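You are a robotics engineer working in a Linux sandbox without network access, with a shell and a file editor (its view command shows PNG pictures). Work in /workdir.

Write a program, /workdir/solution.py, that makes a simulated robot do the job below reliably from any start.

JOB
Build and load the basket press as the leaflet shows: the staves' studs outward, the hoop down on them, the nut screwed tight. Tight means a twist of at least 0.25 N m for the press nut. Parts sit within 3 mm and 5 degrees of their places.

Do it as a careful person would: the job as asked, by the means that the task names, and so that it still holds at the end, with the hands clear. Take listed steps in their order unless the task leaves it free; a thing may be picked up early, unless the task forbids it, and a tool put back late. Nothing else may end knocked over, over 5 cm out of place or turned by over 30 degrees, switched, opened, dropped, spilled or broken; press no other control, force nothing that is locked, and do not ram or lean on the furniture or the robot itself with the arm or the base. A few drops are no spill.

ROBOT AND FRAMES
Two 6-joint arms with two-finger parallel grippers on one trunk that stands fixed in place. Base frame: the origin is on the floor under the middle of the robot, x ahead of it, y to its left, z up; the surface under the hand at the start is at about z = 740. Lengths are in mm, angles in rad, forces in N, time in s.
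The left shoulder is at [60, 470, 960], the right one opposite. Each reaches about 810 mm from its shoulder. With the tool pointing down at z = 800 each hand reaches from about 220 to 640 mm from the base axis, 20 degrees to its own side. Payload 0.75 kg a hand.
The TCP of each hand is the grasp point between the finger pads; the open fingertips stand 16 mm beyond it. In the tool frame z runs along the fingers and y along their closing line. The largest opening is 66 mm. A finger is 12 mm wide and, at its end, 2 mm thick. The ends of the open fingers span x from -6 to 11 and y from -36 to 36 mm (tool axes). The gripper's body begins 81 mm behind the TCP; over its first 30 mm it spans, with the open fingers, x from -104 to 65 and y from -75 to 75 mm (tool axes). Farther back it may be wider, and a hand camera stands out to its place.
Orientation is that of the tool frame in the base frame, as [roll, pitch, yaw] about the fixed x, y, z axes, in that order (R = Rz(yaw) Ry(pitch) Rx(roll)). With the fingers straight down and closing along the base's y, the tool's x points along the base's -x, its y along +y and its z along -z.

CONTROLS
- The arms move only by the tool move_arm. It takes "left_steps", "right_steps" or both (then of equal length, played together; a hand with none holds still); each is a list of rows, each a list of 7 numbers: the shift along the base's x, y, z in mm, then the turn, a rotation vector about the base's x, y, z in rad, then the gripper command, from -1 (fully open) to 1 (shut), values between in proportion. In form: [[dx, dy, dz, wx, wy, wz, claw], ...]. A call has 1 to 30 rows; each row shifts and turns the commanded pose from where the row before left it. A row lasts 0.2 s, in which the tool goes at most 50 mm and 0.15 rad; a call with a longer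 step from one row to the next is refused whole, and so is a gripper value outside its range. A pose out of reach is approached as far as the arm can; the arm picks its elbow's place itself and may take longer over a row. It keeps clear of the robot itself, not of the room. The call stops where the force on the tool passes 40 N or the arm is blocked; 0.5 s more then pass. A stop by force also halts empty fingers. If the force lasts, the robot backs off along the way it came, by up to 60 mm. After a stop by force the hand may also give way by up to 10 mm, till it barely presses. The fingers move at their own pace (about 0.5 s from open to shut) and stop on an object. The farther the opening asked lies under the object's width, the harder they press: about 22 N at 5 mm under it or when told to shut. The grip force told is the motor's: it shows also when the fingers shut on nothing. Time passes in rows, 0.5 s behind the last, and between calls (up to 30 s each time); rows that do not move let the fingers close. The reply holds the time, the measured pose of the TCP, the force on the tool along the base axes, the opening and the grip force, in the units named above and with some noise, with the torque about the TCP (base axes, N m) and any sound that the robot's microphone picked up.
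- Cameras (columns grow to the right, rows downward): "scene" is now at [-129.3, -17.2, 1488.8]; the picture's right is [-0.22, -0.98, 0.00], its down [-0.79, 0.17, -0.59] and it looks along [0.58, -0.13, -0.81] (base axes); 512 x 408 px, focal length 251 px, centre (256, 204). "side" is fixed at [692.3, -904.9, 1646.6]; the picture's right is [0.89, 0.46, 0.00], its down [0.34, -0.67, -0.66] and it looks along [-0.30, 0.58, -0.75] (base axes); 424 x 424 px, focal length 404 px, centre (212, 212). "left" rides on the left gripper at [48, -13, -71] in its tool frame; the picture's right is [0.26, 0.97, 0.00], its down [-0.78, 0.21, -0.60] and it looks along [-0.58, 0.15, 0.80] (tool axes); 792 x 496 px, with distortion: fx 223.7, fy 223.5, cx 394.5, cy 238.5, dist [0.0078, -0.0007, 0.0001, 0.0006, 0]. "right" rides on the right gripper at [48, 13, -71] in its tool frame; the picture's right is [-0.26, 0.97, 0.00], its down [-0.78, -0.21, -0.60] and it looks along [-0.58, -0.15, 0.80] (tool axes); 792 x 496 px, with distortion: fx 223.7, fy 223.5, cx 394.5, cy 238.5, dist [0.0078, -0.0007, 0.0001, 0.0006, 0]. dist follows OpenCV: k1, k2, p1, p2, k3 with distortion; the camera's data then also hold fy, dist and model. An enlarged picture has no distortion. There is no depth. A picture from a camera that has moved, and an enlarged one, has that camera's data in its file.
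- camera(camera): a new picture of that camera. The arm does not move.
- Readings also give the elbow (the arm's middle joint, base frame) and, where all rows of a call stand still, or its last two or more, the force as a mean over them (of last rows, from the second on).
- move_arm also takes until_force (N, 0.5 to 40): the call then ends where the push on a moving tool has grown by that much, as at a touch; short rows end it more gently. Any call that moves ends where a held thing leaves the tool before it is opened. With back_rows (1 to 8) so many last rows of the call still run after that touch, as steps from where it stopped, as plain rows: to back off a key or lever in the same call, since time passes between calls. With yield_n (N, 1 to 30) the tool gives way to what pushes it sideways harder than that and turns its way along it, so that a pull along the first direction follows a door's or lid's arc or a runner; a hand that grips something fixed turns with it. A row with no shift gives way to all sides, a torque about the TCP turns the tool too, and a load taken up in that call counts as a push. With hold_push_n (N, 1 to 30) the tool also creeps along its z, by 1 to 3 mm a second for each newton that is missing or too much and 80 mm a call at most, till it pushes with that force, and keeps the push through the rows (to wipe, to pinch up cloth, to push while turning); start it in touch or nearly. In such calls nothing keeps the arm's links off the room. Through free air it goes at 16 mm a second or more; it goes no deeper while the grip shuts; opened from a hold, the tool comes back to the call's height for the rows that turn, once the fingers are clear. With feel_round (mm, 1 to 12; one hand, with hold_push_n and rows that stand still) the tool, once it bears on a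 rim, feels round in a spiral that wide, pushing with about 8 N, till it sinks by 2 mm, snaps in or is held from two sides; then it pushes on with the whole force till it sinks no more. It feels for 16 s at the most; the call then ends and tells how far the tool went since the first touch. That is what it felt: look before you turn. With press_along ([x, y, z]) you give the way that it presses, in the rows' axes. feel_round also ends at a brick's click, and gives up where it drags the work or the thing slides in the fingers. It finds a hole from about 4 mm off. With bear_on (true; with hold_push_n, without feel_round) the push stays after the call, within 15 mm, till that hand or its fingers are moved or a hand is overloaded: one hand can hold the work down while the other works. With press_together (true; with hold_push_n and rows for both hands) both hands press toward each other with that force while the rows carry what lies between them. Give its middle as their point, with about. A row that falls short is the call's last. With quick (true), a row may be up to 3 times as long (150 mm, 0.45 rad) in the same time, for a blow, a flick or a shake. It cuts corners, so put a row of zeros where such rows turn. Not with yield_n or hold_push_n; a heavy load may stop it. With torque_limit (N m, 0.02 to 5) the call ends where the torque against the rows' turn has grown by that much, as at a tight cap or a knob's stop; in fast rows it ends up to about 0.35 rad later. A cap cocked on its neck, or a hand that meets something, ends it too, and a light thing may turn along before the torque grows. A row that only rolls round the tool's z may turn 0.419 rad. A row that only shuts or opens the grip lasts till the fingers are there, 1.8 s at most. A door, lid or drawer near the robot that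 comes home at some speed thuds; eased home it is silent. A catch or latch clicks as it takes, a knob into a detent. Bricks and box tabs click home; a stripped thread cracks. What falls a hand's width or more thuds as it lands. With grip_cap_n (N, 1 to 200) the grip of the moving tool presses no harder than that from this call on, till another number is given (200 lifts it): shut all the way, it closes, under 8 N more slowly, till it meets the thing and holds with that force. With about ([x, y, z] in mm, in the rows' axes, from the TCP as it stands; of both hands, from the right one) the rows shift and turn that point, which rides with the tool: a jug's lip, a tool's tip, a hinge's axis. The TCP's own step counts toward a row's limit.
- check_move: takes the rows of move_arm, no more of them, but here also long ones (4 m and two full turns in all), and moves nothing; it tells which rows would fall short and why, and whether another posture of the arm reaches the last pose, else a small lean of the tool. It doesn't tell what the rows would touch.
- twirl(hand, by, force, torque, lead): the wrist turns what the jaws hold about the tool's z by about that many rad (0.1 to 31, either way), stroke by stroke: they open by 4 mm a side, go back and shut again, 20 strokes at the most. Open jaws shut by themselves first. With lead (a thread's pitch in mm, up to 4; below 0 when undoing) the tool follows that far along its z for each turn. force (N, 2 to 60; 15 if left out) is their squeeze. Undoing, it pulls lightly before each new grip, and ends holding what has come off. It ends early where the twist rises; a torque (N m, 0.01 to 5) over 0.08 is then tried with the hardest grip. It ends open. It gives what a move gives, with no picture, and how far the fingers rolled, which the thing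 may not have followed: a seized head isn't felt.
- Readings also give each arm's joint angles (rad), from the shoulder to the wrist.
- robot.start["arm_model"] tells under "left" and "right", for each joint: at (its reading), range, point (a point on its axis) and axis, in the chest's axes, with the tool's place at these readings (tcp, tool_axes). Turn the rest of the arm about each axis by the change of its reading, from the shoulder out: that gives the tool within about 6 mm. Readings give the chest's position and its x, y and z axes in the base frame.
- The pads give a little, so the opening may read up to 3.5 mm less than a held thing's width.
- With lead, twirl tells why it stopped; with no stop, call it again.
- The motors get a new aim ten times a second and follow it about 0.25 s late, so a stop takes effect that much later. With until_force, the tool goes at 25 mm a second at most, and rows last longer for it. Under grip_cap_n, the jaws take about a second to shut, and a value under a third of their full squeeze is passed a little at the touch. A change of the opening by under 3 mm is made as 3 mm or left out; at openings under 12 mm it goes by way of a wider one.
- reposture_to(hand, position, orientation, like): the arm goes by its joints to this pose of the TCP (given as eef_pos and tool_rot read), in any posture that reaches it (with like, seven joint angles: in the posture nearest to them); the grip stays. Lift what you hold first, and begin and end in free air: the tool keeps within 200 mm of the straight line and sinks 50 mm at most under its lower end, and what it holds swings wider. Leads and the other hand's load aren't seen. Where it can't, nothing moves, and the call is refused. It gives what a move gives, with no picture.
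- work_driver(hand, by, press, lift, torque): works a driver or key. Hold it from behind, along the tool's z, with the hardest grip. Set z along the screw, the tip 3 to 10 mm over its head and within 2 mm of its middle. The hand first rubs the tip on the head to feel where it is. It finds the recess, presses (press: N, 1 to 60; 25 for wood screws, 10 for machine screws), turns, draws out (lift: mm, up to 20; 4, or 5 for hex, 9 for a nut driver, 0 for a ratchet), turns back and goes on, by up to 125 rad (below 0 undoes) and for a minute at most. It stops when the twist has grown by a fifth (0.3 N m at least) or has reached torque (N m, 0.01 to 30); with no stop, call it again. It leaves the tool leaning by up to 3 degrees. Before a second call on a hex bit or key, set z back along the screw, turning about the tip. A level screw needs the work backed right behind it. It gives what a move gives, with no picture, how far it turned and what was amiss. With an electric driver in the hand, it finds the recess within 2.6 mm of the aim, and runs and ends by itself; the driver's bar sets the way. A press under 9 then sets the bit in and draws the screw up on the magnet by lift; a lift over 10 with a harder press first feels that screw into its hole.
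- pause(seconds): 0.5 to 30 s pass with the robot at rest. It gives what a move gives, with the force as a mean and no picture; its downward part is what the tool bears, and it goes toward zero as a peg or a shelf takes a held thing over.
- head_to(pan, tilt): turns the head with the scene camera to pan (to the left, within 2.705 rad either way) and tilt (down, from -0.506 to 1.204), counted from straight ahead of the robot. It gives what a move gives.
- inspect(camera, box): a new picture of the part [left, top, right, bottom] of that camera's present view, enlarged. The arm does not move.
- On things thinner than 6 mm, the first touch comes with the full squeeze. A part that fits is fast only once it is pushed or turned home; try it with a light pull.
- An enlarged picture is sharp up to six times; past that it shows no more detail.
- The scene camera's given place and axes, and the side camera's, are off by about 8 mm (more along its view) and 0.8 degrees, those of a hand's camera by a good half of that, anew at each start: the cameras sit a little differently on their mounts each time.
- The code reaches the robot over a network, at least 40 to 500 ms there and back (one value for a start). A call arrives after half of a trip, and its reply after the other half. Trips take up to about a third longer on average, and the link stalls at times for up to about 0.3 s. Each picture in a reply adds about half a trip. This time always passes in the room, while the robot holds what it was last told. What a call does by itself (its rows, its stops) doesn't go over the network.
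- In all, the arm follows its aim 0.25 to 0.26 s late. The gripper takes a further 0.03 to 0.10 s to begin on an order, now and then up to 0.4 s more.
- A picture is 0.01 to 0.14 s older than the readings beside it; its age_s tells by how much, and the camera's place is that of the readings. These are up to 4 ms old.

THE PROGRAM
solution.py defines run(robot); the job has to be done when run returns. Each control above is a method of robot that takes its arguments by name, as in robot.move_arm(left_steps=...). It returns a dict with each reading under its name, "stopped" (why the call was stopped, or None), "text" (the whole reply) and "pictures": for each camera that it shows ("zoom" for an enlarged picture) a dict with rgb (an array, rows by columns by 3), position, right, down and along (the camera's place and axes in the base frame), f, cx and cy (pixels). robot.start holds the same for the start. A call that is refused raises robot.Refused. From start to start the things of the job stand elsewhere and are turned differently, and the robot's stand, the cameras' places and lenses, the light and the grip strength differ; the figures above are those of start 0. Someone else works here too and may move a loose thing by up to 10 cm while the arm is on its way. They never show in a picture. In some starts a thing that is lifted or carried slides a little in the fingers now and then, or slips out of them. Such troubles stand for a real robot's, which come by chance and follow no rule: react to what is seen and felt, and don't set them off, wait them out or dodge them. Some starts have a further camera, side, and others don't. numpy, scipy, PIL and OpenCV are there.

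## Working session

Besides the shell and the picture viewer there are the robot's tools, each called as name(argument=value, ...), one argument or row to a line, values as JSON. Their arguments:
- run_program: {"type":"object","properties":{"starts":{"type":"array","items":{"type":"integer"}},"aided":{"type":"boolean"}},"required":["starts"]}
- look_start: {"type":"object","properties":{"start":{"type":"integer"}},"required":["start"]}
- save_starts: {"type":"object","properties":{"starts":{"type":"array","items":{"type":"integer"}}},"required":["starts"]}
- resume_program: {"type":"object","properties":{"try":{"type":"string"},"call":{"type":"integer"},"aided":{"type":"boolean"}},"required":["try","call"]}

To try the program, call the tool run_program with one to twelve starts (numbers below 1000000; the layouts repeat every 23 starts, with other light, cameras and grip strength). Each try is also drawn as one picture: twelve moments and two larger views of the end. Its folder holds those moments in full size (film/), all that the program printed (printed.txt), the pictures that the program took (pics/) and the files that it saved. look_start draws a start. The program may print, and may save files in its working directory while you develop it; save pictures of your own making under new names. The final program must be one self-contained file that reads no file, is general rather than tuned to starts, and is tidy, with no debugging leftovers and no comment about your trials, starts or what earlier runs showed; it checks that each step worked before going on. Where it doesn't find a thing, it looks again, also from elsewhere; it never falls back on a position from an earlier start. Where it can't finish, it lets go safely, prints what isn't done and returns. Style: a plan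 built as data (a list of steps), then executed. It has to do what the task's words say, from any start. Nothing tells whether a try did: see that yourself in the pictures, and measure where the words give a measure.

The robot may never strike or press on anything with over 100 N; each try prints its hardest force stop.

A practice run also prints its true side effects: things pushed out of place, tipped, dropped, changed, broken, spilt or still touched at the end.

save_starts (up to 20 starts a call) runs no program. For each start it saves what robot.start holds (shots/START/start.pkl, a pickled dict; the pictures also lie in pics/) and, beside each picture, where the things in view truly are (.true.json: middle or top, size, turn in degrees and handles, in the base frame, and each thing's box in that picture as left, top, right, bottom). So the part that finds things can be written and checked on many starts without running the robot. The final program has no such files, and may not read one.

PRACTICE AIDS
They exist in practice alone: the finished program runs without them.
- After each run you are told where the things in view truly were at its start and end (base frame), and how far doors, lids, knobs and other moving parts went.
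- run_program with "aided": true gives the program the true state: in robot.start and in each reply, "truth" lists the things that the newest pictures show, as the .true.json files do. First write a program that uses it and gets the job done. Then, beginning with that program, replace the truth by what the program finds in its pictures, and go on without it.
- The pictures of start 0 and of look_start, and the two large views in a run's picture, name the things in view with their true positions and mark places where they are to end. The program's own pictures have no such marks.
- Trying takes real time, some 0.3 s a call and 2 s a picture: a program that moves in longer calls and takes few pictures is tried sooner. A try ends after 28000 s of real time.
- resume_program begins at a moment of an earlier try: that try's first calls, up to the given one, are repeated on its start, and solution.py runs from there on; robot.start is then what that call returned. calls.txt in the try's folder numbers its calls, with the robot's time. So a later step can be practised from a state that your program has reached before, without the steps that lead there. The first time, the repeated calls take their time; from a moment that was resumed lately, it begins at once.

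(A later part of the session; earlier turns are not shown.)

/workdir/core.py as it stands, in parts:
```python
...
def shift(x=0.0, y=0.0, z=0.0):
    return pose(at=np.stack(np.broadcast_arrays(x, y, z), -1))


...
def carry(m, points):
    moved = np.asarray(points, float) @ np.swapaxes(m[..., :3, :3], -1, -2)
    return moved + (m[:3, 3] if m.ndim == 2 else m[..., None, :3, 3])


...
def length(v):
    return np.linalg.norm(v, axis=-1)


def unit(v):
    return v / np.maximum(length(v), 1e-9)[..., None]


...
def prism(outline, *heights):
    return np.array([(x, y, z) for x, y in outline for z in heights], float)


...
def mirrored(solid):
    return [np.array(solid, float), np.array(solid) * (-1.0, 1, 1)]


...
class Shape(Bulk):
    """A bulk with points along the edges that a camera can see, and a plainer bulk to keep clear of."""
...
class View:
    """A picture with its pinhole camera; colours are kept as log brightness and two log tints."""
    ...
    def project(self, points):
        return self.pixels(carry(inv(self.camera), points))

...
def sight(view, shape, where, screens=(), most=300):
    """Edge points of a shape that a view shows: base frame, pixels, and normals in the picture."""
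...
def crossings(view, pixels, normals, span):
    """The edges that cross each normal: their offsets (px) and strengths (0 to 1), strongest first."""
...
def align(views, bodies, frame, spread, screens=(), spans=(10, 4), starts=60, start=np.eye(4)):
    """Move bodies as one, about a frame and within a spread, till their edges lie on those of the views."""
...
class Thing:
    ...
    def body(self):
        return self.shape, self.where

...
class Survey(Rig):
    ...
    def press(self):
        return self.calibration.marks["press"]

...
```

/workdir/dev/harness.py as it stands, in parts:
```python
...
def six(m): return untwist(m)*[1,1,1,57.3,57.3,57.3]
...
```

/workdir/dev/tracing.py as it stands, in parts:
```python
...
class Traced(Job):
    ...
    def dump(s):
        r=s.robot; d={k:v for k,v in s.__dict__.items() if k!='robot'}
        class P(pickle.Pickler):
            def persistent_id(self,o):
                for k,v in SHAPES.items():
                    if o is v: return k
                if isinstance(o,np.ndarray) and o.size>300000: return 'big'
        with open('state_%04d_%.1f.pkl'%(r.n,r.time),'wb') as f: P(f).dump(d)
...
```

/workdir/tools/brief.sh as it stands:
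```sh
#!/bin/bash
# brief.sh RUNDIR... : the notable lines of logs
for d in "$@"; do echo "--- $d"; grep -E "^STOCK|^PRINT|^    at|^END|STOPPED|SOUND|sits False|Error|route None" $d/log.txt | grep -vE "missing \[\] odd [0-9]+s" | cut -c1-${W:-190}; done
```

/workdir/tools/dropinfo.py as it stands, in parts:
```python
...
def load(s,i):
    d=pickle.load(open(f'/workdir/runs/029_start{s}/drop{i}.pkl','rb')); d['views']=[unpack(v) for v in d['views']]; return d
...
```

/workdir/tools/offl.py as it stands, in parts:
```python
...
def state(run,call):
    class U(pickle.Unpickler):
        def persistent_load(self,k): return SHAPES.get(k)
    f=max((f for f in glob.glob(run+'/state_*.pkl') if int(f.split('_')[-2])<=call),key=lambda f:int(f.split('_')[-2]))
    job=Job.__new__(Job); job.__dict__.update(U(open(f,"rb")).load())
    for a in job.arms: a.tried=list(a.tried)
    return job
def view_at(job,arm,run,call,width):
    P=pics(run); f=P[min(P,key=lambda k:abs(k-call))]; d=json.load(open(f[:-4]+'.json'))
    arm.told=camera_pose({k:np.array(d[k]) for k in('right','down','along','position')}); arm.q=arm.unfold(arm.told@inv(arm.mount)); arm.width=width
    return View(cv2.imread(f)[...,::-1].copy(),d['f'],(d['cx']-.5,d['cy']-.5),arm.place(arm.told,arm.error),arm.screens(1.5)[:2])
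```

```bash
cd /workdir; bash tools/brief.sh runs/042_*; grep -n -A34 '^## .* fill parcel 1' runs/042_start122/log.txt | cut -c1-190 | head -90; ls runs/042_start122 | grep -v -E '^o[0-9]|^state' 
```

```text
--- runs/042_start122
      route None 0.8s
   STOPPED 435 stopped in row 30 (left hand): the held thing left the tool; the commanded pose is now the measured one
PRINT Trouble: the left arm was stopped on its way: stopped in row 30 (left hand): the held thing left the tool; the commanded pose is now the measured one
    at sweep < deliver < carry_out < fill < attempt
STOCK 2 9 views missing [] odd stave[262.  68. 741.]~nut[ 80.  17.   1.  -0.  -0. 124.] 10s
      sits False [ 1.4  0.8 -0.4  0.3  0.4 -0.2]
   STOPPED 784 stopped in row 3 (right hand): the torque grew by the amount asked; the commanded pose is now the measured one
PRINT The press is built and the nut is tight.
END 797 calls t=1766 real 995
--- runs/042_start123
   STOPPED 817 stopped in row 10 (right hand): the torque grew by the amount asked; the commanded pose is now the measured one
PRINT The press is built and the nut is tight.
END 828 calls t=1884 real 1090
--- runs/042_start124
      route None 0.5s
      route None 0.5s
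      route None 0.7s
      route None 0.6s
      route None 0.7s
      sits False [ 0.4  2.2  0.1  0.2 -0.5  0.1]
   STOPPED 744 stopped in row 6 (right hand): the torque grew by the amount asked; the commanded pose is now the measured one
PRINT The press is built and the nut is tight.
END 759 calls t=1554 real 1015
--- runs/042_start125
   STOPPED 343 stopped in row 6 (left hand): the held thing left the tool; the commanded pose is now the measured one
PRINT Trouble: the left arm was stopped on its way: stopped in row 6 (left hand): the held thing left the tool; the commanded pose is now the measured one
    at sweep < deliver < carry_out < fill < attempt
STOCK 2 9 views missing [] odd stave[435. 302. 740.]~stave[  8. -24.  -0.   0.   0.  -0.] 49s
   STOPPED 830 stopped in row 3 (right hand): the torque grew by the amount asked; the commanded pose is now the measured one
PRINT The press is built and the nut is tight.
END 844 calls t=1888 real 1083
41:## 134 fill parcel 1 t=361
42-== 134 parcel 1 left from [273. 342. 739.] to [ 454. -104.  790.] more 0 cost 2.1 w 36.4 pad [-15.   0.  71.] lean 45 swivel 0.00 0 4.9s
43-   138 locate 0.63/230 [-1.2 -1.7  1.2 -0.5  0.1 -0.1]
44-      grip 141 w 36.4 F [-0.7 -0.3  2.7]
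45-   143 in_hand 0.62/195 [-1.  -0.2 -0.3 -0.2 -0.3  0.3]
46-   146 gauge 0.59/197 [ 0.6 -0.6 -0.1 -0.3 -0.3  0.2] | 0.86/378 [-0.1 -0.2  0.3 -0.1  0.1 -0.1]
47-      off [-2.  13.8 29.1  0.   0.1  0.1] held [ 0.8 -0.1  0.8  0.4 -0.6  0. ] w 36.4 F [-5.8  5.7 -2.2]
48-   151 gauge 0.54/185 [-0.  -0.7 -0.5 -0.1  0.1  0.2] | 0.89/383 [-0.1 -0.   0.3 -0.1  0.1 -0.1]
49-      off [-0.6 -1.8  6.5 -0.4  0.3 -0.4] held [ 0.3 -0.5  1.1  0.2 -0.5 -0. ] w 36.4 F [-0.5  1.2  0.1]
50-   153 gauge 0.53/179 [-0.2 -0.2  0.3 -0.1 -0.1  0.2] | 0.86/385 [-0.  -0.   0.4 -0.1  0.  -0. ]
51-      off [ 1.4 -0.8  0.4 -0.4 -0.1 -0.4] held [ 0.8 -0.1  1.1  0.2 -0.6 -0.1] w 36.4 F [-0.8  0.5  1.8]
52-   155 gauge 0.53/185 [ 0.2 -0.6 -0.2 -0.1 -0.1  0.2] | 0.87/384 [-0.3  0.2  0.4 -0.1  0.1 -0.1]
53-      off [ 1.9 -0.6  4.7 -0.3 -0.  -0.3] held [ 0.6 -0.3  1.1  0.2 -0.7 -0.1] w 36.4 F [ 1.2 -1.  -5. ]
54-   160 gauge 0.52/175 [ 0.2 -0.4  0.3 -0.1 -0.2  0.2] | 0.38/61 [ 5.  -2.3  6.1 -0.6  2.6  2.4] | 0.38/57 [ 0.1 -2.4 -0.5 -0.3  1.8  2.2] | 0.37/56 [ 1.7 -2.3  0.4  0.6 -1.2 -0.5]
55-      off [ 0.   0.1  0.4 -0.2 -0.3 -0. ] held [ 0.9 -0.2  0.7  0.2 -0.8 -0.1] w 36.4 F [ 1.3 -0.2  3.2]
56-   165 confirm 0.86/378 [-0.2  0.1  0.4 -0.1  0.  -0.1] | 0.62/204 [-0.7 -0.3 -0.4  0.  -0.7  0. ]
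57-      sits True [-0.2 -0.2  0.   0.   0.   0. ]
58-## 165 fill parcel 0 t=433
59-== 165 parcel 0 left from [311. 155. 740.] to [ 399. -104.  790.] more 0 cost 2.0 w 36.4 pad [15.  0. 71.] lean 30 swivel 0.00 0 1.5s
60-   168 locate 0.59/251 [-2.5  0.8 -0.6 -0.7 -0.1  0.7]
61-      grip 173 w 36.4 F [-1.   0.7  0.2]
62-   175 in_hand 0.60/231 [-1.5  0.9 -1.1  0.8  0.3 -0.8]
63-   178 gauge 0.60/226 [ 2.2 -1.1  3.3  1.1  0.6 -0.7] | 0.72/530 [ 0.2  0.1 -0.   0.2  0.2 -0.1]
64-      off [-0.2 18.1 28.2 -0.1 -0.6 -0.5] held [ 0.7  2.7 -2.5  1.3 -0.9  0.1] w 36.4 F [-1.  1. -1.]
65-   184 gauge 0.65/203 [-1.7 -0.3 -2.4  1.1 -0.6 -0.3] | 0.72/497 [ 0.3 -0.1  0.2  0.2  0.2 -0.1]
66-      off [-0.6  1.   8.9  0.2  0.2 -0.5] held [-0.4  1.8  0.6  1.1 -0.3 -0.3] w 36.4 F [ 0.8 -0.6 -1.2]
67-   186 gauge 0.65/188 [-0.3 -0.6 -0.3  1.1  0.3 -0.5] | 0.73/479 [-0.  -0.   0.3  0.1  0.2 -0. ]
68-      off [ 1.1  0.  -0.2  0.1 -0.6  0.2] held [-0.2  2.1  1.   1.2 -0.6 -0.1] w 36.4 F [-0.3  0.6  5.9]
69-   191 confirm 0.71/579 [ 0.3 -0.2  0.2  0.1  0.1  0. ] | 0.66/210 [ 1.   0.2 -0.7  0.  -1.1  0. ]
70-      sits True [1.7 0.2 0.  0.  0.  0. ]
71-## 191 fill stave 7 t=482
72-      route None 0.8s
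73-== 191 stave 7 left from [388. 252. 740.] to [467. -64. 790.] more 0 cost 1.5 w 10 pad [ 0.  0. 92.] lean 30 swivel 0.00 0 2.5s
74-   193 locate 0.76/247 [-1.  -0.6 -0.6 -0.4 -0.1 -0.6]
75-      grip 197 w 8.8 F [0.3 1.4 4.5]
calls.txt
film
film.png
log.txt
pan.pkl
pics
printed.txt
solution.py
stock1.jpg
stock1.pkl
stock2.jpg
stock2.pkl
```

```bash
cd /workdir; ls runs/042_start122/film | head -30; for s in 122 123 124 125; do echo "-- $s"; grep -E '^== .*(parcel|board|block).*more 0|sits' runs/042_start$s/log.txt | grep -A1 -E '^==' | grep -v '^--' | sed -E 's/from \[[^]]*\] //; s/more 0.*pad//' | cut -c1-110; done; grep '^##' runs/042_start122/log.txt; cat > solution.py <<'E'
def run(robot):
    pass
E
```

```text
00_0s.png
01_54s.png
02_98s.png
03_181s.png
04_291s.png
05_424s.png
06_589s.png
07_810s.png
08_1061s.png
09_1308s.png
10_1542s.png
11_1766s.png
-- 122
== 134 parcel 1 left to [ 454. -104.  790.]  [-15.   0.  71.] lean 45 swivel 0.00 0 4.9s
      sits True [-0.2 -0.2  0.   0.   0.   0. ]
== 165 parcel 0 left to [ 399. -104.  790.]  [15.  0. 71.] lean 30 swivel 0.00 0 1.5s
      sits True [1.7 0.2 0.  0.  0.  0. ]
== 524 board 1 right to [ 452. -104.  870.]  [ 0. -2. 21.] lean 1 swivel 0.00 0 0.5s
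      sits True [-0.1 -1.   0.   0.   0.   0.3]
== 545 board 0 right to [ 401. -104.  870.]  [ 0. -2. 21.] lean 1 swivel 0.00 0 0.4s
      sits True [-0.1  0.4  0.   0.   0.  -0. ]
== 569 block 0 right to [426. -82. 882.]  [ 0. 21. 24.] lean 1 swivel 0.00 0 0.7s
      sits False [ 1.4  0.8 -0.4  0.3  0.4 -0.2]
== 595 block 0 right to [426. -82. 882.]  [ 0. 21. 24.] lean 1 swivel 0.00 0 0.3s
      sits True [ 1.3 -0.2  0.   0.   0.   0.2]
== 614 block 1 right to [ 427. -125.  882.]  [  0. -21.  24.] lean 1 swivel 0.00 0 0.4s
      sits True [-0.5  0.6  0.   0.   0.   0.5]
-- 123
== 116 parcel 1 left to [455. -52. 790.]  [-15.   0.  71.] lean 30 swivel 0.00 0 1.0s
      sits True [-0.6 -0.7  0.   0.   0.  -0.5]
== 158 parcel 0 left to [400. -52. 790.]  [15.  0. 71.] lean 30 swivel 0.00 0 1.3s
      sits True [0.5 0.2 0.  0.  0.  0. ]
== 545 board 1 right to [453. -52. 870.]  [ 0. -2. 21.] lean 15 swivel 0.00 0 0.5s
      sits True [0.  0.4 0.  0.  0.  0.2]
== 569 board 0 right to [402. -52. 870.]  [ 0. -2. 21.] lean 1 swivel 0.00 0 0.3s
      sits True [-1.4  0.1  0.   0.   0.  -0.1]
== 591 block 0 right to [428. -30. 882.]  [ 0. 21. 24.] lean 15 swivel 0.00 0 0.4s
      sits True [ 0.6  0.3  0.   0.   0.  -0.6]
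== 617 block 1 right to [428. -73. 882.]  [  0. -21.  24.] lean 1 swivel 0.00 0 0.3s
      sits True [ 0.  -0.8  0.   0.   0.   0. ]
-- 124
== 119 parcel 1 right to [ 504. -154.  790.]  [15.  0. 71.] lean 30 swivel 0.00 0 1.7s
      sits True [ 0.5  0.6  0.   0.   0.  -0.2]
== 158 parcel 0 right to [ 449. -154.  790.]  [-15.   0.  71.] lean 30 swivel 0.00 0 0.8s
      sits True [ 1.4 -0.4  0.   0.   0.  -0.2]
== 487 board 1 right to [ 502. -154.  870.]  [ 0. -2. 21.] lean 1 swivel 0.00 0 0.2s
      sits True [-0.9 -0.7  0.   0.   0.   0.3]
== 509 board 0 right to [ 451. -154.  870.]  [ 0. -2. 21.] lean 1 swivel 0.00 0 0.4s
      sits True [-1.6  0.5  0.   0.   0.   0.1]
== 532 block 0 right to [ 476. -132.  882.]  [  0. -21.  24.] lean 1 swivel 0.00 0 0.5s
      sits False [ 0.4  2.2  0.1  0.2 -0.5  0.1]
== 555 block 0 right to [ 476. -132.  882.]  [ 0. 21. 24.] lean 1 swivel 0.00 0 0.4s
      sits True [-0.1 -0.4  0.   0.   0.  -0. ]
== 576 block 1 right to [ 477. -175.  882.]  [  0. -21.  24.] lean 1 swivel 0.00 0 0.5s
      sits True [ 0.1 -0.8  0.   0.   0.  -0. ]
-- 125
== 151 parcel 1 right to [ 457. -149.  790.]  [15.  0. 71.] lean 30 swivel 0.00 0 1.4s
      sits True [-0.1  1.1  0.   0.   0.  -0.2]
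== 193 parcel 0 right to [ 402. -150.  790.]  [-15.   0.  71.] lean 30 swivel 0.00 0 0.6s
      sits True [-0.2 -0.7  0.   0.   0.  -0.1]
== 590 board 1 right to [ 455. -149.  870.]  [ 0. -2. 21.] lean 15 swivel 0.00 0 0.3s
      sits True [ 0.3  1.5  0.   0.   0.  -0.8]
== 615 board 0 right to [ 404. -150.  870.]  [ 0. -2. 21.] lean 1 swivel 0.00 0 0.8s
      sits True [ 0.3 -1.1  0.   0.   0.  -0.3]
== 638 block 0 right to [ 428. -128.  882.]  [  0. -21.  24.] lean 1 swivel 0.00 0 0.6s
      sits True [-1.5 -0.4  0.   0.   0.  -0.1]
== 658 block 1 right to [ 430. -171.  882.]  [  0. -21.  24.] lean 1 swivel 0.00 0 0.4s
      sits True [ 0.  -0.3  0.   0.   0.   0.7]
## 0 find_fixtures t=0
## 10 calibrate t=9
## 59 take_stock t=181
## 98 fetch t=254
## 134 fill parcel 1 t=361
## 165 fill parcel 0 t=433
## 191 fill stave 7 t=482
## 212 fill stave 6 t=522
## 232 fill stave 5 t=564
## 277 fill stave 4 t=636
## 306 fill stave 3 t=689
## 353 fill stave 2 t=797
## 376 fill stave 1 t=848
## 420 fill stave 0 t=937
## 498 fill hoop 0 t=1102
## 524 fill board 1 t=1151
## 545 fill board 0 t=1189
## 569 fill block 1 t=1232
## 614 fill block 0 t=1315
## 635 fill nut 0 t=1357
## 660 tighten t=1404
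```

resume_program(
  try="042_start122",
  call=191,
)

```text
start 122: the program ran to its end; ended at 483 s after 0 calls; force stops 0; side effects: none; picture: runs/043_start122/film.png
truly, at the start (base frame, mm): oak stave middle [530.0, -31.0, 792.0], turned 18.0 degrees; oak stave middle [297.0, 250.0, 792.0], turned -34.0 degrees; oak stave middle [447.0, 371.0, 792.0], turned 88.0 degrees; oak stave middle [562.0, -132.0, 792.0], turned -13.0 degrees; oak stave middle [551.0, 300.0, 792.0], turned 162.0 degrees; oak stave middle [458.0, 21.0, 792.0], turned 162.0 degrees; oak stave middle [511.0, 23.0, 792.0], turned 112.0 degrees; oak stave middle [391.0, 253.0, 792.0], turned 48.0 degrees; iron hoop middle [631.0, -387.0, 748.0], turned 134.0 degrees; pomace parcel middle [312.0, 157.0, 780.0], turned -35.0 degrees; half board middle [357.0, -282.0, 753.0], turned -94.0 degrees; press block middle [273.0, -424.0, 753.0], turned -134.0 degrees; pomace parcel middle [273.0, 342.0, 780.0], turned -106.0 degrees; half board middle [437.0, -417.0, 753.0], turned 52.0 degrees; press block middle [263.0, -212.0, 753.0], turned 49.0 degrees; press nut middle [274.0, -13.0, 756.0], turned 86.0 degrees
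truly, at the end (base frame, mm): oak stave middle [604.0, -256.0, 792.0], turned 1.0 degrees; oak stave middle [297.0, 250.0, 792.0], turned -34.0 degrees; oak stave middle [447.0, 371.0, 792.0], turned 88.0 degrees; oak stave middle [267.0, -315.0, 792.0], turned 120.0 degrees; oak stave middle [551.0, 300.0, 792.0], turned 162.0 degrees; oak stave middle [458.0, 21.0, 792.0], turned 162.0 degrees; oak stave middle [511.0, 23.0, 792.0], turned 112.0 degrees; oak stave middle [391.0, 253.0, 792.0], turned 48.0 degrees; iron hoop middle [631.0, -387.0, 748.0], turned 134.0 degrees; pomace parcel middle [402.0, -97.0, 830.0], turned 90.0 degrees; half board middle [357.0, -282.0, 753.0], turned -94.0 degrees; press block middle [273.0, -424.0, 753.0], turned -134.0 degrees; pomace parcel middle [458.0, -99.0, 830.0], turned -90.0 degrees; half board middle [437.0, -417.0, 753.0], turned 52.0 degrees; press block middle [263.0, -212.0, 753.0], turned 49.0 degrees; press nut middle [274.0, -13.0, 756.0], turned 86.0 degrees
```

```bash
cd /workdir; ls runs/042_start122/o019* runs/042_start122/o016*; python3 - <<'E'
import json,glob
f=sorted(glob.glob('shots/7/pics/*true.json'))[0]
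d=json.load(open(f))
for t in (d if isinstance(d,list) else d.get('things',d)):
    if any(k in t['name'] for k in('parcel','board','block','press','hoop','nut')): print(t)
E
ls tools
```

```text
runs/042_start122/o0160_gauge.jpg
runs/042_start122/o0160b_gauge.jpg
runs/042_start122/o0165_confirm.jpg
runs/042_start122/o0168_locate.jpg
runs/042_start122/o0191_confirm.jpg
runs/042_start122/o0193_locate.jpg
runs/042_start122/o0199_in_hand.jpg
{'name': 'iron hoop', 'centre': [631.0, -387.0, 748.0], 'size': [184.0, 132.0, 16.0], 'yaw': 134.0, 'tilt': 0, 'foot_top_z': [740.0, 756.0], 'box': [84, 191, 141, 207]}
{'name': 'pomace parcel', 'centre': [312.0, 157.0, 780.0], 'size': [92.0, 37.0, 80.0], 'yaw': -35.0, 'tilt': 0, 'foot_top_z': [740.0, 820.0], 'box': [375, 105, 423, 162]}
{'name': 'half board', 'centre': [357.0, -282.0, 753.0], 'size': [101.0, 50.0, 27.0], 'yaw': -94.0, 'tilt': 0, 'foot_top_z': [740.0, 767.0], 'box': [73, 62, 165, 117]}
{'name': 'press block', 'centre': [273.0, -424.0, 753.0], 'size': [26.0, 68.0, 26.0], 'yaw': -134.0, 'tilt': 0, 'foot_top_z': [740.0, 766.0], 'box': [-21, -23, -15, -7]}
{'name': 'pomace parcel', 'centre': [273.0, 342.0, 780.0], 'size': [92.0, 37.0, 80.0], 'yaw': -106.0, 'tilt': 0, 'foot_top_z': [740.0, 820.0], 'box': [485, 112, 548, 163]}
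{'name': 'half board', 'centre': [437.0, -417.0, 753.0], 'size': [101.0, 50.0, 27.0], 'yaw': 52.0, 'tilt': 0, 'foot_top_z': [740.0, 767.0], 'box': [1, 100, 95, 160]}
{'name': 'press block', 'centre': [263.0, -212.0, 753.0], 'size': [26.0, 68.0, 26.0], 'yaw': 49.0, 'tilt': 0, 'foot_top_z': [740.0, 766.0], 'box': [117, -5, 176, 58]}
{'name': 'press nut', 'centre': [274.0, -13.0, 756.0], 'size': [60.0, 53.0, 32.0], 'yaw': 86.0, 'tilt': 0, 'foot_top_z': [740.0, 772.0], 'box': [276, 58, 321, 101]}
__pycache__
bias.py
brief.sh
build.sh
det.py
dropinfo.py
dropinv.py
dropplan.py
ed.py
feas.py
feasall.sh
inserts.py
mont.py
offl.py
pic.py
reach0.py
shares.py
slides.py
smoke.py
stock.py
stock2.py
tintv.py
truth.py
tumb.py
```

View /workdir/runs/042_start122/o0191_confirm.jpg

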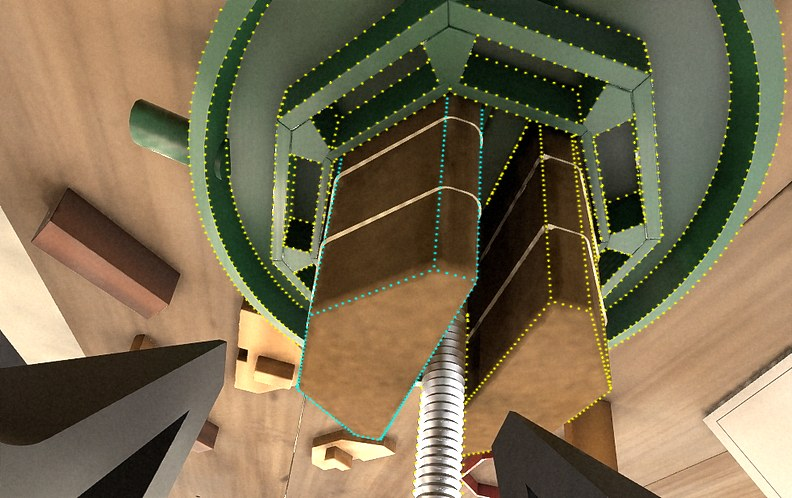

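```bash
cd /workdir; cat tools/bias.py tools/offl.py tools/pic.py; ls runs/042_start122/pics | head -8; ls runs/042_start122/pics | wc -l; sed -n 185,195p runs/042_start122/calls.txt | cut -c1-200; du -sh runs; df -h . | tail -1; ls -d runs/0[34]*/pics | wc -l
```

```text
import sys,re,numpy as np
np.set_printoptions(precision=1,suppress=True,linewidth=200)
kinds=sys.argv[1].split(',')
for d in sys.argv[2:]:
    for l in open(d+'/log.txt'):
        if l.startswith('=='): kind=l.split()[2]; head=' '.join(l.split()[1:4])+' '+l[l.index('pad'):l.index('swivel')]
        m=re.match(r'\s+off \[([^\]]*)\] held \[([^\]]*)\] w \S+ F \[([^\]]*)\]',l)
        if m: off,held,F=(np.array(g.split(),float) for g in m.groups())
        m=re.match(r'\s+sits (\w+) \[([^\]]*)\]',l)
        if m and kind in kinds: 
            s=np.array(m.group(2).split(),float); print(d[5:],head,'off',off,'held',held,'F',F,'end',s[[0,1,5]])
"""Offline: a job from a state dump, and views from saved pictures."""
import sys,json; sys.path[:0]=['/workdir/dev','/workdir/tools']
from harness import *
from pic import pics
def state(run,call):
    class U(pickle.Unpickler):
        def persistent_load(self,k): return SHAPES.get(k)
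    f=max((f for f in glob.glob(run+'/state_*.pkl') if int(f.split('_')[-2])<=call),key=lambda f:int(f.split('_')[-2]))
    job=Job.__new__(Job); job.__dict__.update(U(open(f,"rb")).load())
    for a in job.arms: a.tried=list(a.tried)
    return job
def view_at(job,arm,run,call,width):
    P=pics(run); f=P[min(P,key=lambda k:abs(k-call))]; d=json.load(open(f[:-4]+'.json'))
    arm.told=camera_pose({k:np.array(d[k]) for k in('right','down','along','position')}); arm.q=arm.unfold(arm.told@inv(arm.mount)); arm.width=width
    return View(cv2.imread(f)[...,::-1].copy(),d['f'],(d['cx']-.5,d['cy']-.5),arm.place(arm.told,arm.error),arm.screens(1.5)[:2])
import sys,glob,os
def pics(run):
    calls=[l.split() for l in open(run+'/calls.txt')]; ins=[int(c[0]) for c in calls if c[3]=='inspect']
    return dict(zip(ins,sorted(glob.glob(run+'/pics/*_zoom.png'),key=lambda f:int(os.path.basename(f).split('_')[0]))))
if __name__=='__main__':
    P=pics(sys.argv[1]); print(*[P[min(P,key=lambda k:abs(k-int(a)))] for a in sys.argv[2:]])
000_left.json
000_left.png
000_right.json
000_right.png
000_scene.json
000_scene.png
000_side.json
000_side.png
448
185 475.6 s move_arm
186 475.9 s inspect
187 477.2 s move_arm
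188 478.4 s move_arm
189 480.6 s move_arm
190 482.4 s move_arm
191 482.8 s inspect
192 490.4 s move_arm
193 490.7 s inspect
194 492.8 s move_arm
195 493.9 s move_arm
8.6G	runs
/dev/vda        252G   11G   71G  13% /
29
```

```bash
cd /workdir; cat > tools/seen.py <<'E'
"""Offline: the confirm views of a run, each laid on the press alone (press frame)."""
from offl import *
import re
def confirms(run):
    out=[]; cache=f'/tmp/conf_{os.path.basename(run)}.pkl'
    if os.path.exists(cache): return pickle.load(open(cache,'rb'))
    S=sorted(int(f.split('_')[-2]) for f in glob.glob(run+'/state_*.pkl'))
    for l in open(run+'/log.txt'):
        w=l.split()
        if l.startswith('=='): kind,seat,arm,width=w[2],int(w[3]),w[4],float(w[w.index('w')+1])
        if len(w)>1 and w[1]=='confirm': call=int(w[0])
        if l.strip().startswith('sits True'):
            est=np.array(l[l.index('[')+1:l.index(']')].split(),float)
            later=[s for s in S if s>=call]
            if not later: continue
            job=state(run,later[0]); a=getattr(job,arm); gap=next(g.gap for g in KINDS[kind].grasps if g.width==width)
            v=view_at(job,a,run,call,min(66,width+2*gap+16))
            seated=[t for t in job.things if t.seat is not None]
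            fit=align([v],[(SHAPES['press'],job.press)],job.press@shift(z=60),(1.5,1.5,1,.004,.004,.004),[(*t.body(),1.5) for t in seated])
            P=inv(fit.motion@job.press)
            out.append(dict(kind=kind,seat=seat,arm=arm,call=call,est=est,share=fit.share,count=fit.count,yaw=six(job.press)[5],f=v.f,centre=v.centre,camera=P@v.camera,
                png=cv2.imencode('.png',v.rgb)[1],fingers=[(P@w,m) for _,w,m in v.screens],seated=[(t.kind,t.seat,inv(job.press)@t.where) for t in seated]))
    pickle.dump(out,open(cache,'wb')); return out
def view_of(c): return View(cv2.imdecode(c['png'],1),c['f'],c['centre'],c['camera'],[(FINGER,w,m) for w,m in c['fingers']])
if __name__=='__main__':
    for run in sys.argv[1:]:
        C=confirms(run); print(run,round(C[0]['yaw']),[(c['kind'][:2],c['arm'][0],round(c['share'],2),c['count'],c['camera'][:3,3].round().astype(int).tolist()) for c in C][:11])
E
cd tools; OMP_NUM_THREADS=1 python3 seen.py ../runs/042_start12[2345] 2>&1 | cut -c1-700; OMP_NUM_THREADS=1 python3 seen.py ../runs/03[012]_* >/dev/null 2>/tmp/err; tail -3 /tmp/err
```

```text
../runs/042_start122 0 [('pa', 'l', np.float64(0.86), 379, [16, 138, 188]), ('pa', 'l', np.float64(0.88), 377, [-43, 121, 213]), ('st', 'l', np.float64(0.83), 253, [-41, 103, 232]), ('st', 'r', np.float64(0.83), 352, [8, 44, 276]), ('st', 'r', np.float64(0.83), 310, [66, 41, 275]), ('st', 'r', np.float64(0.82), 350, [-121, -24, 227]), ('st', 'r', np.float64(0.79), 300, [0, -63, 281]), ('st', 'l', np.float64(0.83), 200, [-70, 110, 228]), ('st', 'r', np.float64(0.8), 297, [43, -69, 274]), ('st', 'r', np.float64(0.75), 283, [-20, -83, 268]), ('ho', 'r', np.float64(0.84), 307, [8, -55, 269])]
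../runs/042_start123 0 [('pa', 'l', np.float64(0.84), 377, [15, 116, 208]), ('pa', 'l', np.float64(0.86), 377, [-44, 118, 203]), ('st', 'l', np.float64(0.83), 257, [-40, 104, 224]), ('st', 'l', np.float64(0.79), 359, [18, 72, 275]), ('st', 'r', np.float64(0.77), 338, [67, 7, 274]), ('st', 'r', np.float64(0.84), 306, [-102, -2, 252]), ('st', 'r', np.float64(0.78), 306, [5, -62, 275]), ('st', 'l', np.float64(0.87), 237, [-44, -10, 275]), ('st', 'r', np.float64(0.82), 287, [41, -66, 268]), ('st', 'r', np.float64(0.76), 258, [-19, -77, 267]), ('ho', 'r', np.float64(0.82), 252, [10, -46, 265])]
../runs/042_start124 0 [('pa', 'r', np.float64(0.8), 376, [11, -117, 216]), ('pa', 'r', np.float64(0.82), 377, [-45, -117, 211]), ('st', 'r', np.float64(0.78), 244, [-33, 138, 205]), ('st', 'r', np.float64(0.82), 312, [72, 41, 272]), ('st', 'r', np.float64(0.85), 314, [-75, 75, 256]), ('st', 'r', np.float64(0.79), 244, [-23, -84, 259]), ('st', 'r', np.float64(0.84), 314, [-104, -1, 255]), ('st', 'r', np.float64(0.74), 244, [74, -74, 258]), ('st', 'r', np.float64(0.83), 268, [-77, -74, 258]), ('st', 'r', np.float64(0.82), 211, [19, -126, 234]), ('ho', 'r', np.float64(0.8), 177, [17, -37, 268])]
../runs/042_start125 0 [('pa', 'r', np.float64(0.83), 383, [16, -114, 210]), ('pa', 'r', np.float64(0.84), 377, [-39, -117, 203]), ('st', 'r', np.float64(0.8), 389, [16, 78, 270]), ('st', 'r', np.float64(0.84), 319, [69, 46, 269]), ('st', 'r', np.float64(0.8), 345, [-45, 69, 268]), ('st', 'r', np.float64(0.79), 302, [2, -65, 269]), ('st', 'r', np.float64(0.82), 338, [-82, 14, 266]), ('st', 'r', np.float64(0.8), 304, [47, -69, 269]), ('st', 'r', np.float64(0.78), 288, [-68, -45, 267]), ('st', 'r', np.float64(0.78), 268, [-17, -83, 265]), ('ho', 'r', np.float64(0.79), 385, [10, -99, 265])]
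```

```bash
cd /workdir/tools; cat > pshape.py <<'E'
from seen import *
RUNS=sorted(glob.glob('../runs/03[012]_*')+glob.glob('../runs/042_*'))
def prep(run,kind,kinds):
    C=[c for c in confirms(run) if c['kind'] in kinds and c['share']>.6]
    for c in C: c['view']=view_of(c)
    return C
def others(c,kind,seat):
    return [(SHAPES['press'],SAME,.5)]+[(SHAPES[k],w,1.0) for k,s,w in c['seated'] if (k,s)!=(kind,seat)]
def multi(C,shape,kind,seat,spread=(2,2,.01,1e-4,1e-4,.03)):
    V=[]
    for c in C:
        if any((k,s)==(kind,seat) for k,s,w in c['seated']):
            v=copy.copy(c['view']); v.screens=v.screens+others(c,kind,seat); V.append(v)
    g=KINDS[kind].seats[seat]; fit=align(V,[(shape,g)],g@shift(*shape.middle),spread,(),(12,6,4))
    return fit.motion@g,fit,V
import copy
if __name__=='__main__':
    sh=SHAPES['parcel']; stats={}
    for run in RUNS:
        C=prep(run,'parcel',('parcel','stave'))
        for seat in (0,1):
            w,fit,V=multi(C,sh,'parcel',seat); c=[c for c in C if (c['kind'],c['seat'])==('parcel',seat)][-1]
            g=KINDS['parcel'].seats[seat]; e=(inv(g)@w)[:2,3]; toward=np.sign(carry(inv(g),c['camera'][:3,3])[0])
            print(run[-8:],seat,c['arm'][0],'yaw',round(c['yaw']),'multi',e.round(1),'press',w[:2,3].round(1),'single',c['est'][:2],'toward cam %.1f'%((e[0]-c['est'][0])*toward),'%.2f/%d'%(fit.share,fit.count),flush=True)
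            for v in V:
                P,px,n=sight(v,sh,w,(),999)
                if len(P)<5: continue
                off,st=crossings(v,px,n,10); L=carry(inv(w),P); idx=np.argmin(length(L[:,None]-sh.points),1)
                out=unit(sh.n1[idx]+sh.n2[idx])@w[:3,:3].T; d=((v.project(P+.1*out)-px)*n).sum(1)*10; scale=v.f/carry(inv(v.camera),P)[:,2]
                ray=carry(inv(w),v.camera[:3,3])-L; sil=(sh.n1[idx]*ray).sum(1)*(sh.n2[idx]*ray).sum(1)<0
                for k in range(len(P)):
                    if st[k,0]>.5 and L[k,2]>20:
                        name=('top' if L[k,2]>78.5 else 'vert',tuple(np.round(np.abs(sh.n1[idx[k]]+sh.n2[idx[k]])[:1],1))+tuple(np.round((sh.n1[idx[k]]+sh.n2[idx[k]])[1:2],1)),bool(sil[k]))
                        stats.setdefault(name,[]).append(off[k,0]/scale[k]*np.sign(d[k]))
    for k,v in sorted(stats.items()): print(k[0],np.array(k[1]),'sil' if k[2] else 'crease',len(v),np.percentile(v,[25,50,75]).round(2))
E
OMP_NUM_THREADS=1 python3 pshape.py
```

```text
start103 0 r yaw 0 multi [-0.7  0.4] press [-27.9  -0.7] single [-0.1  0.5] toward cam 0.6 0.58/783
start103 1 r yaw 0 multi [0.7 0.6] press [28.1 -0.7] single [0.8 0.7] toward cam -0.1 0.53/966
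start105 0 r yaw 0 multi [ 0.3 -1.1] press [-26.4   0.3] single [ 0.7 -1. ] toward cam 0.4 0.46/1077
start105 1 r yaw 0 multi [ 1.3 -0.6] press [26.9 -1.3] single [ 0.9 -0.6] toward cam 0.4 0.45/1179
start107 0 r yaw 0 multi [ 1.2 -0.4] press [-27.1   1.2] single [ 0.5 -0.6] toward cam 0.7 0.46/1060
start107 1 r yaw 0 multi [ 1.  -0.6] press [26.9 -1. ] single [ 0.5 -0.6] toward cam 0.5 0.47/1130
start108 0 r yaw 0 multi [ 0.  -1.1] press [-26.4   0. ] single [ 1.1 -1. ] toward cam 1.1 0.43/937
start108 1 r yaw 0 multi [0.7 0.2] press [27.7 -0.7] single [0.3 0.3] toward cam 0.4 0.49/1009
start109 0 r yaw 0 multi [-0.2  1.3] press [-28.8  -0.2] single [-0.3  1.2] toward cam 0.1 0.48/1094
start109 1 r yaw 0 multi [-0.9 -0.9] press [26.6  0.9] single [-0.6 -0.8] toward cam 0.3 0.51/1065
start110 0 r yaw 0 multi [0.7 0.2] press [-27.7   0.7] single [0.1 0.1] toward cam 0.6 0.49/1138
start110 1 r yaw 0 multi [-0.5 -0.4] press [27.1  0.5] single [ 0.2 -1. ] toward cam -0.7 0.52/980
start111 0 r yaw 0 multi [0.2 0.1] press [-27.6   0.2] single [ 0.1 -0.1] toward cam 0.1 0.42/1072
start111 1 r yaw 0 multi [-0.   1.6] press [29.1  0. ] single [1.  0.8] toward cam -1.0 0.45/1013
start112 0 r yaw 0 multi [ 0.2 -0.7] press [-26.8   0.2] single [ 0.9 -0.2] toward cam -0.7 0.48/935
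start112 1 r yaw 0 multi [-1.5  0.5] press [28.   1.5] single [-0.8  0.5] toward cam 0.7 0.50/1038
start113 0 l yaw 0 multi [ 2.2 -0.2] press [-27.3   2.2] single [ 0.6 -0.2] toward cam 1.6 0.45/1073
start113 1 r yaw 0 multi [0.6 1.3] press [28.8 -0.6] single [0.1 1.2] toward cam 0.5 0.49/1171
start114 0 r yaw 0 multi [-0.3  0.4] press [-27.9  -0.3] single [0.2 0.5] toward cam 0.5 0.56/1061
start114 1 r yaw 0 multi [0.4 0.3] press [27.8 -0.4] single [-0.1  0.7] toward cam 0.5 0.53/1100
start115 0 r yaw 0 multi [1.2 0.5] press [-28.    1.2] single [0.7 0.2] toward cam 0.5 0.46/998
start115 1 r yaw 0 multi [-1.1  0.5] press [28.   1.1] single [-0.4  0.2] toward cam -0.7 0.46/1022
start116 0 r yaw 0 multi [0.5 0.5] press [-28.    0.5] single [0.2 0.5] toward cam 0.3 0.49/1033
start116 1 r yaw 0 multi [ 0.2 -0.5] press [27.  -0.2] single [-0.6 -0.2] toward cam -0.8 0.50/923
start122 0 l yaw 0 multi [2.5 0.1] press [-27.6   2.5] single [1.7 0.2] toward cam 0.8 0.49/950
start122 1 l yaw 0 multi [-0.8 -0.1] press [27.4  0.8] single [-0.2 -0.2] toward cam 0.6 0.49/1058
start123 0 l yaw 0 multi [ 1.8 -0. ] press [-27.5   1.8] single [0.5 0.2] toward cam 1.3 0.46/922
start123 1 l yaw 0 multi [-0.9 -0.4] press [27.1  0.9] single [-0.6 -0.7] toward cam 0.3 0.50/1159
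start124 0 r yaw 0 multi [ 0.7 -0.6] press [-26.9   0.7] single [ 1.4 -0.4] toward cam 0.7 0.46/1233
start124 1 r yaw 0 multi [0.8 0.7] press [28.2 -0.8] single [0.5 0.6] toward cam 0.3 0.44/1109
start125 0 r yaw 0 multi [-0.6 -0.7] press [-26.8  -0.6] single [-0.2 -0.7] toward cam 0.4 0.49/1099
start125 1 r yaw 0 multi [0.5 1.2] press [28.7 -0.5] single [-0.1  1.1] toward cam 0.6 0.49/1110
top [ 0. -1.] crease 3521 [-0.12  0.23  0.63]
top [ 0. -1.] sil 5522 [-0.09  0.09  0.39]
top [0. 1.] crease 719 [-0.32  0.04  1.16]
top [0. 1.] sil 1982 [-0.38 -0.19  0.03]
top [0.7 0.7] crease 1980 [0.19 0.52 0.94]
top [0.7 0.7] sil 2653 [-0.14  0.05  0.3 ]
top [1. 0.] crease 468 [-0.05  0.4   0.8 ]
top [1. 0.] sil 621 [-0.18  0.09  0.4 ]
vert [0.7 1.7] crease 1090 [0.51 1.26 1.61]
vert [0.7 1.7] sil 2419 [-0.02  0.35  1.05]
vert [ 1. -1.] crease 942 [0.14 0.85 1.53]
vert [ 1. -1.] sil 2964 [-0.87  0.05  0.81]
vert [1.7 0.7] crease 1856 [-0.08  0.85  1.5 ]
vert [1.7 0.7] sil 1361 [0.13 0.51 0.91]
```

```bash
cd /workdir/tools; cat > pshape2.py <<'E'
from pshape import *
def parcel(L=45.5,back=-18,c=-7.5,fx=19.6,front=18.4,top=79): return Shape([np.vstack(mirrored(prism([(L,back),(L,c),(fx,front)],.4,top)))])
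S={'now':parcel(),'wide':parcel(45.9,-18.1,-7.3,20.2,18.3,79.1),'wider':parcel(46.1,-18.2,-7.2,20.3,18.3,79.0),'tall':parcel(45.9,-18.1,-7.3,20.2,18.3,79.5),'low':parcel(46,-18.1,-7.3,20.2,18.3,78.6)}
PR={'seated':(2,2,1,.015,.015,.04),'flat':(2,2,.2,.002,.002,.04),'z':(2,2,.2,.015,.015,.04),'tilt':(2,2,1,.002,.002,.04)}
R={}; SH={}
for run in RUNS:
    C=prep(run,'parcel',('parcel','stave'))
    for seat in (0,1):
        g=KINDS['parcel'].seats[seat]; c=[c for c in C if (c['kind'],c['seat'])==('parcel',seat)][-1]; toward=np.sign(carry(inv(g),c['camera'][:3,3])[0])
        M={n:multi(C,sh,'parcel',seat) for n,sh in S.items()}; ref=np.median([(inv(g)@m[0])[:2,3] for m in M.values()],0)
        for n,sh in S.items():
            SH.setdefault(n,[]).append(M[n][1].share)
            for p,spread in PR.items():
                fit=align([c['view']],[(sh,g)],g@shift(*sh.middle),spread,others(c,'parcel',seat),(16,8,4)); miss=inv(g)@fit.motion@g
                e=ref-(carry(miss,sh.middle)-sh.middle)[:2]; R.setdefault((n,p),[]).append((e[0]*toward,e[1],fit.share))
for n in S: print(n,'multi share %.3f'%np.mean(SH[n]))
for k,v in R.items():
    v=np.array(v); print(k,'mean',v.mean(0),'sd',v.std(0)[:2],'max',np.abs(v[:,:2]).max(0))
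E
OMP_NUM_THREADS=1 python3 pshape2.py
```

```text
now multi share 0.484
wide multi share 0.484
wider multi share 0.471
tall multi share 0.444
low multi share 0.514
('now', 'seated') mean [-0.07  0.12  0.65] sd [0.68 0.22] max [2.09 0.86]
('now', 'flat') mean [-0.38  0.14  0.63] sd [0.7  0.22] max [1.99 0.51]
('now', 'z') mean [-0.17  0.09  0.65] sd [0.57 0.19] max [1.83 0.47]
('now', 'tilt') mean [-0.42  0.18  0.64] sd [0.84 0.27] max [2.21 0.93]
('wide', 'seated') mean [0.19 0.05 0.66] sd [0.68 0.23] max [2.26 0.79]
('wide', 'flat') mean [-0.09  0.1   0.64] sd [0.73 0.24] max [2.86 0.71]
('wide', 'z') mean [-0.29 -0.01  0.64] sd [0.6  0.33] max [1.93 0.68]
('wide', 'tilt') mean [0.1  0.12 0.65] sd [0.65 0.21] max [2.46 0.83]
('wider', 'seated') mean [0.49 0.02 0.65] sd [0.75 0.19] max [2.66 0.7 ]
('wider', 'flat') mean [0.22 0.06 0.63] sd [0.74 0.21] max [3.12 0.63]
('wider', 'z') mean [-0.13 -0.07  0.63] sd [0.69 0.35] max [2.26 0.85]
('wider', 'tilt') mean [0.5  0.07 0.65] sd [0.81 0.19] max [3.26 0.73]
('tall', 'seated') mean [0.17 0.06 0.65] sd [0.66 0.23] max [2.26 0.8 ]
('tall', 'flat') mean [-0.33  0.11  0.62] sd [0.82 0.29] max [2.96 0.77]
('tall', 'z') mean [-0.68 -0.    0.63] sd [0.66 0.45] max [2.24 0.91]
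('tall', 'tilt') mean [0.07 0.12 0.65] sd [0.8  0.22] max [2.81 0.83]
('low', 'seated') mean [0.24 0.05 0.66] sd [0.68 0.24] max [2.36 0.78]
('low', 'flat') mean [0.26 0.08 0.64] sd [0.69 0.17] max [3.03 0.4 ]
('low', 'z') mean [ 0.17 -0.01  0.65] sd [0.68 0.23] max [2.25 0.57]
('low', 'tilt') mean [0.18 0.12 0.65] sd [0.83 0.21] max [3.01 0.82]
```

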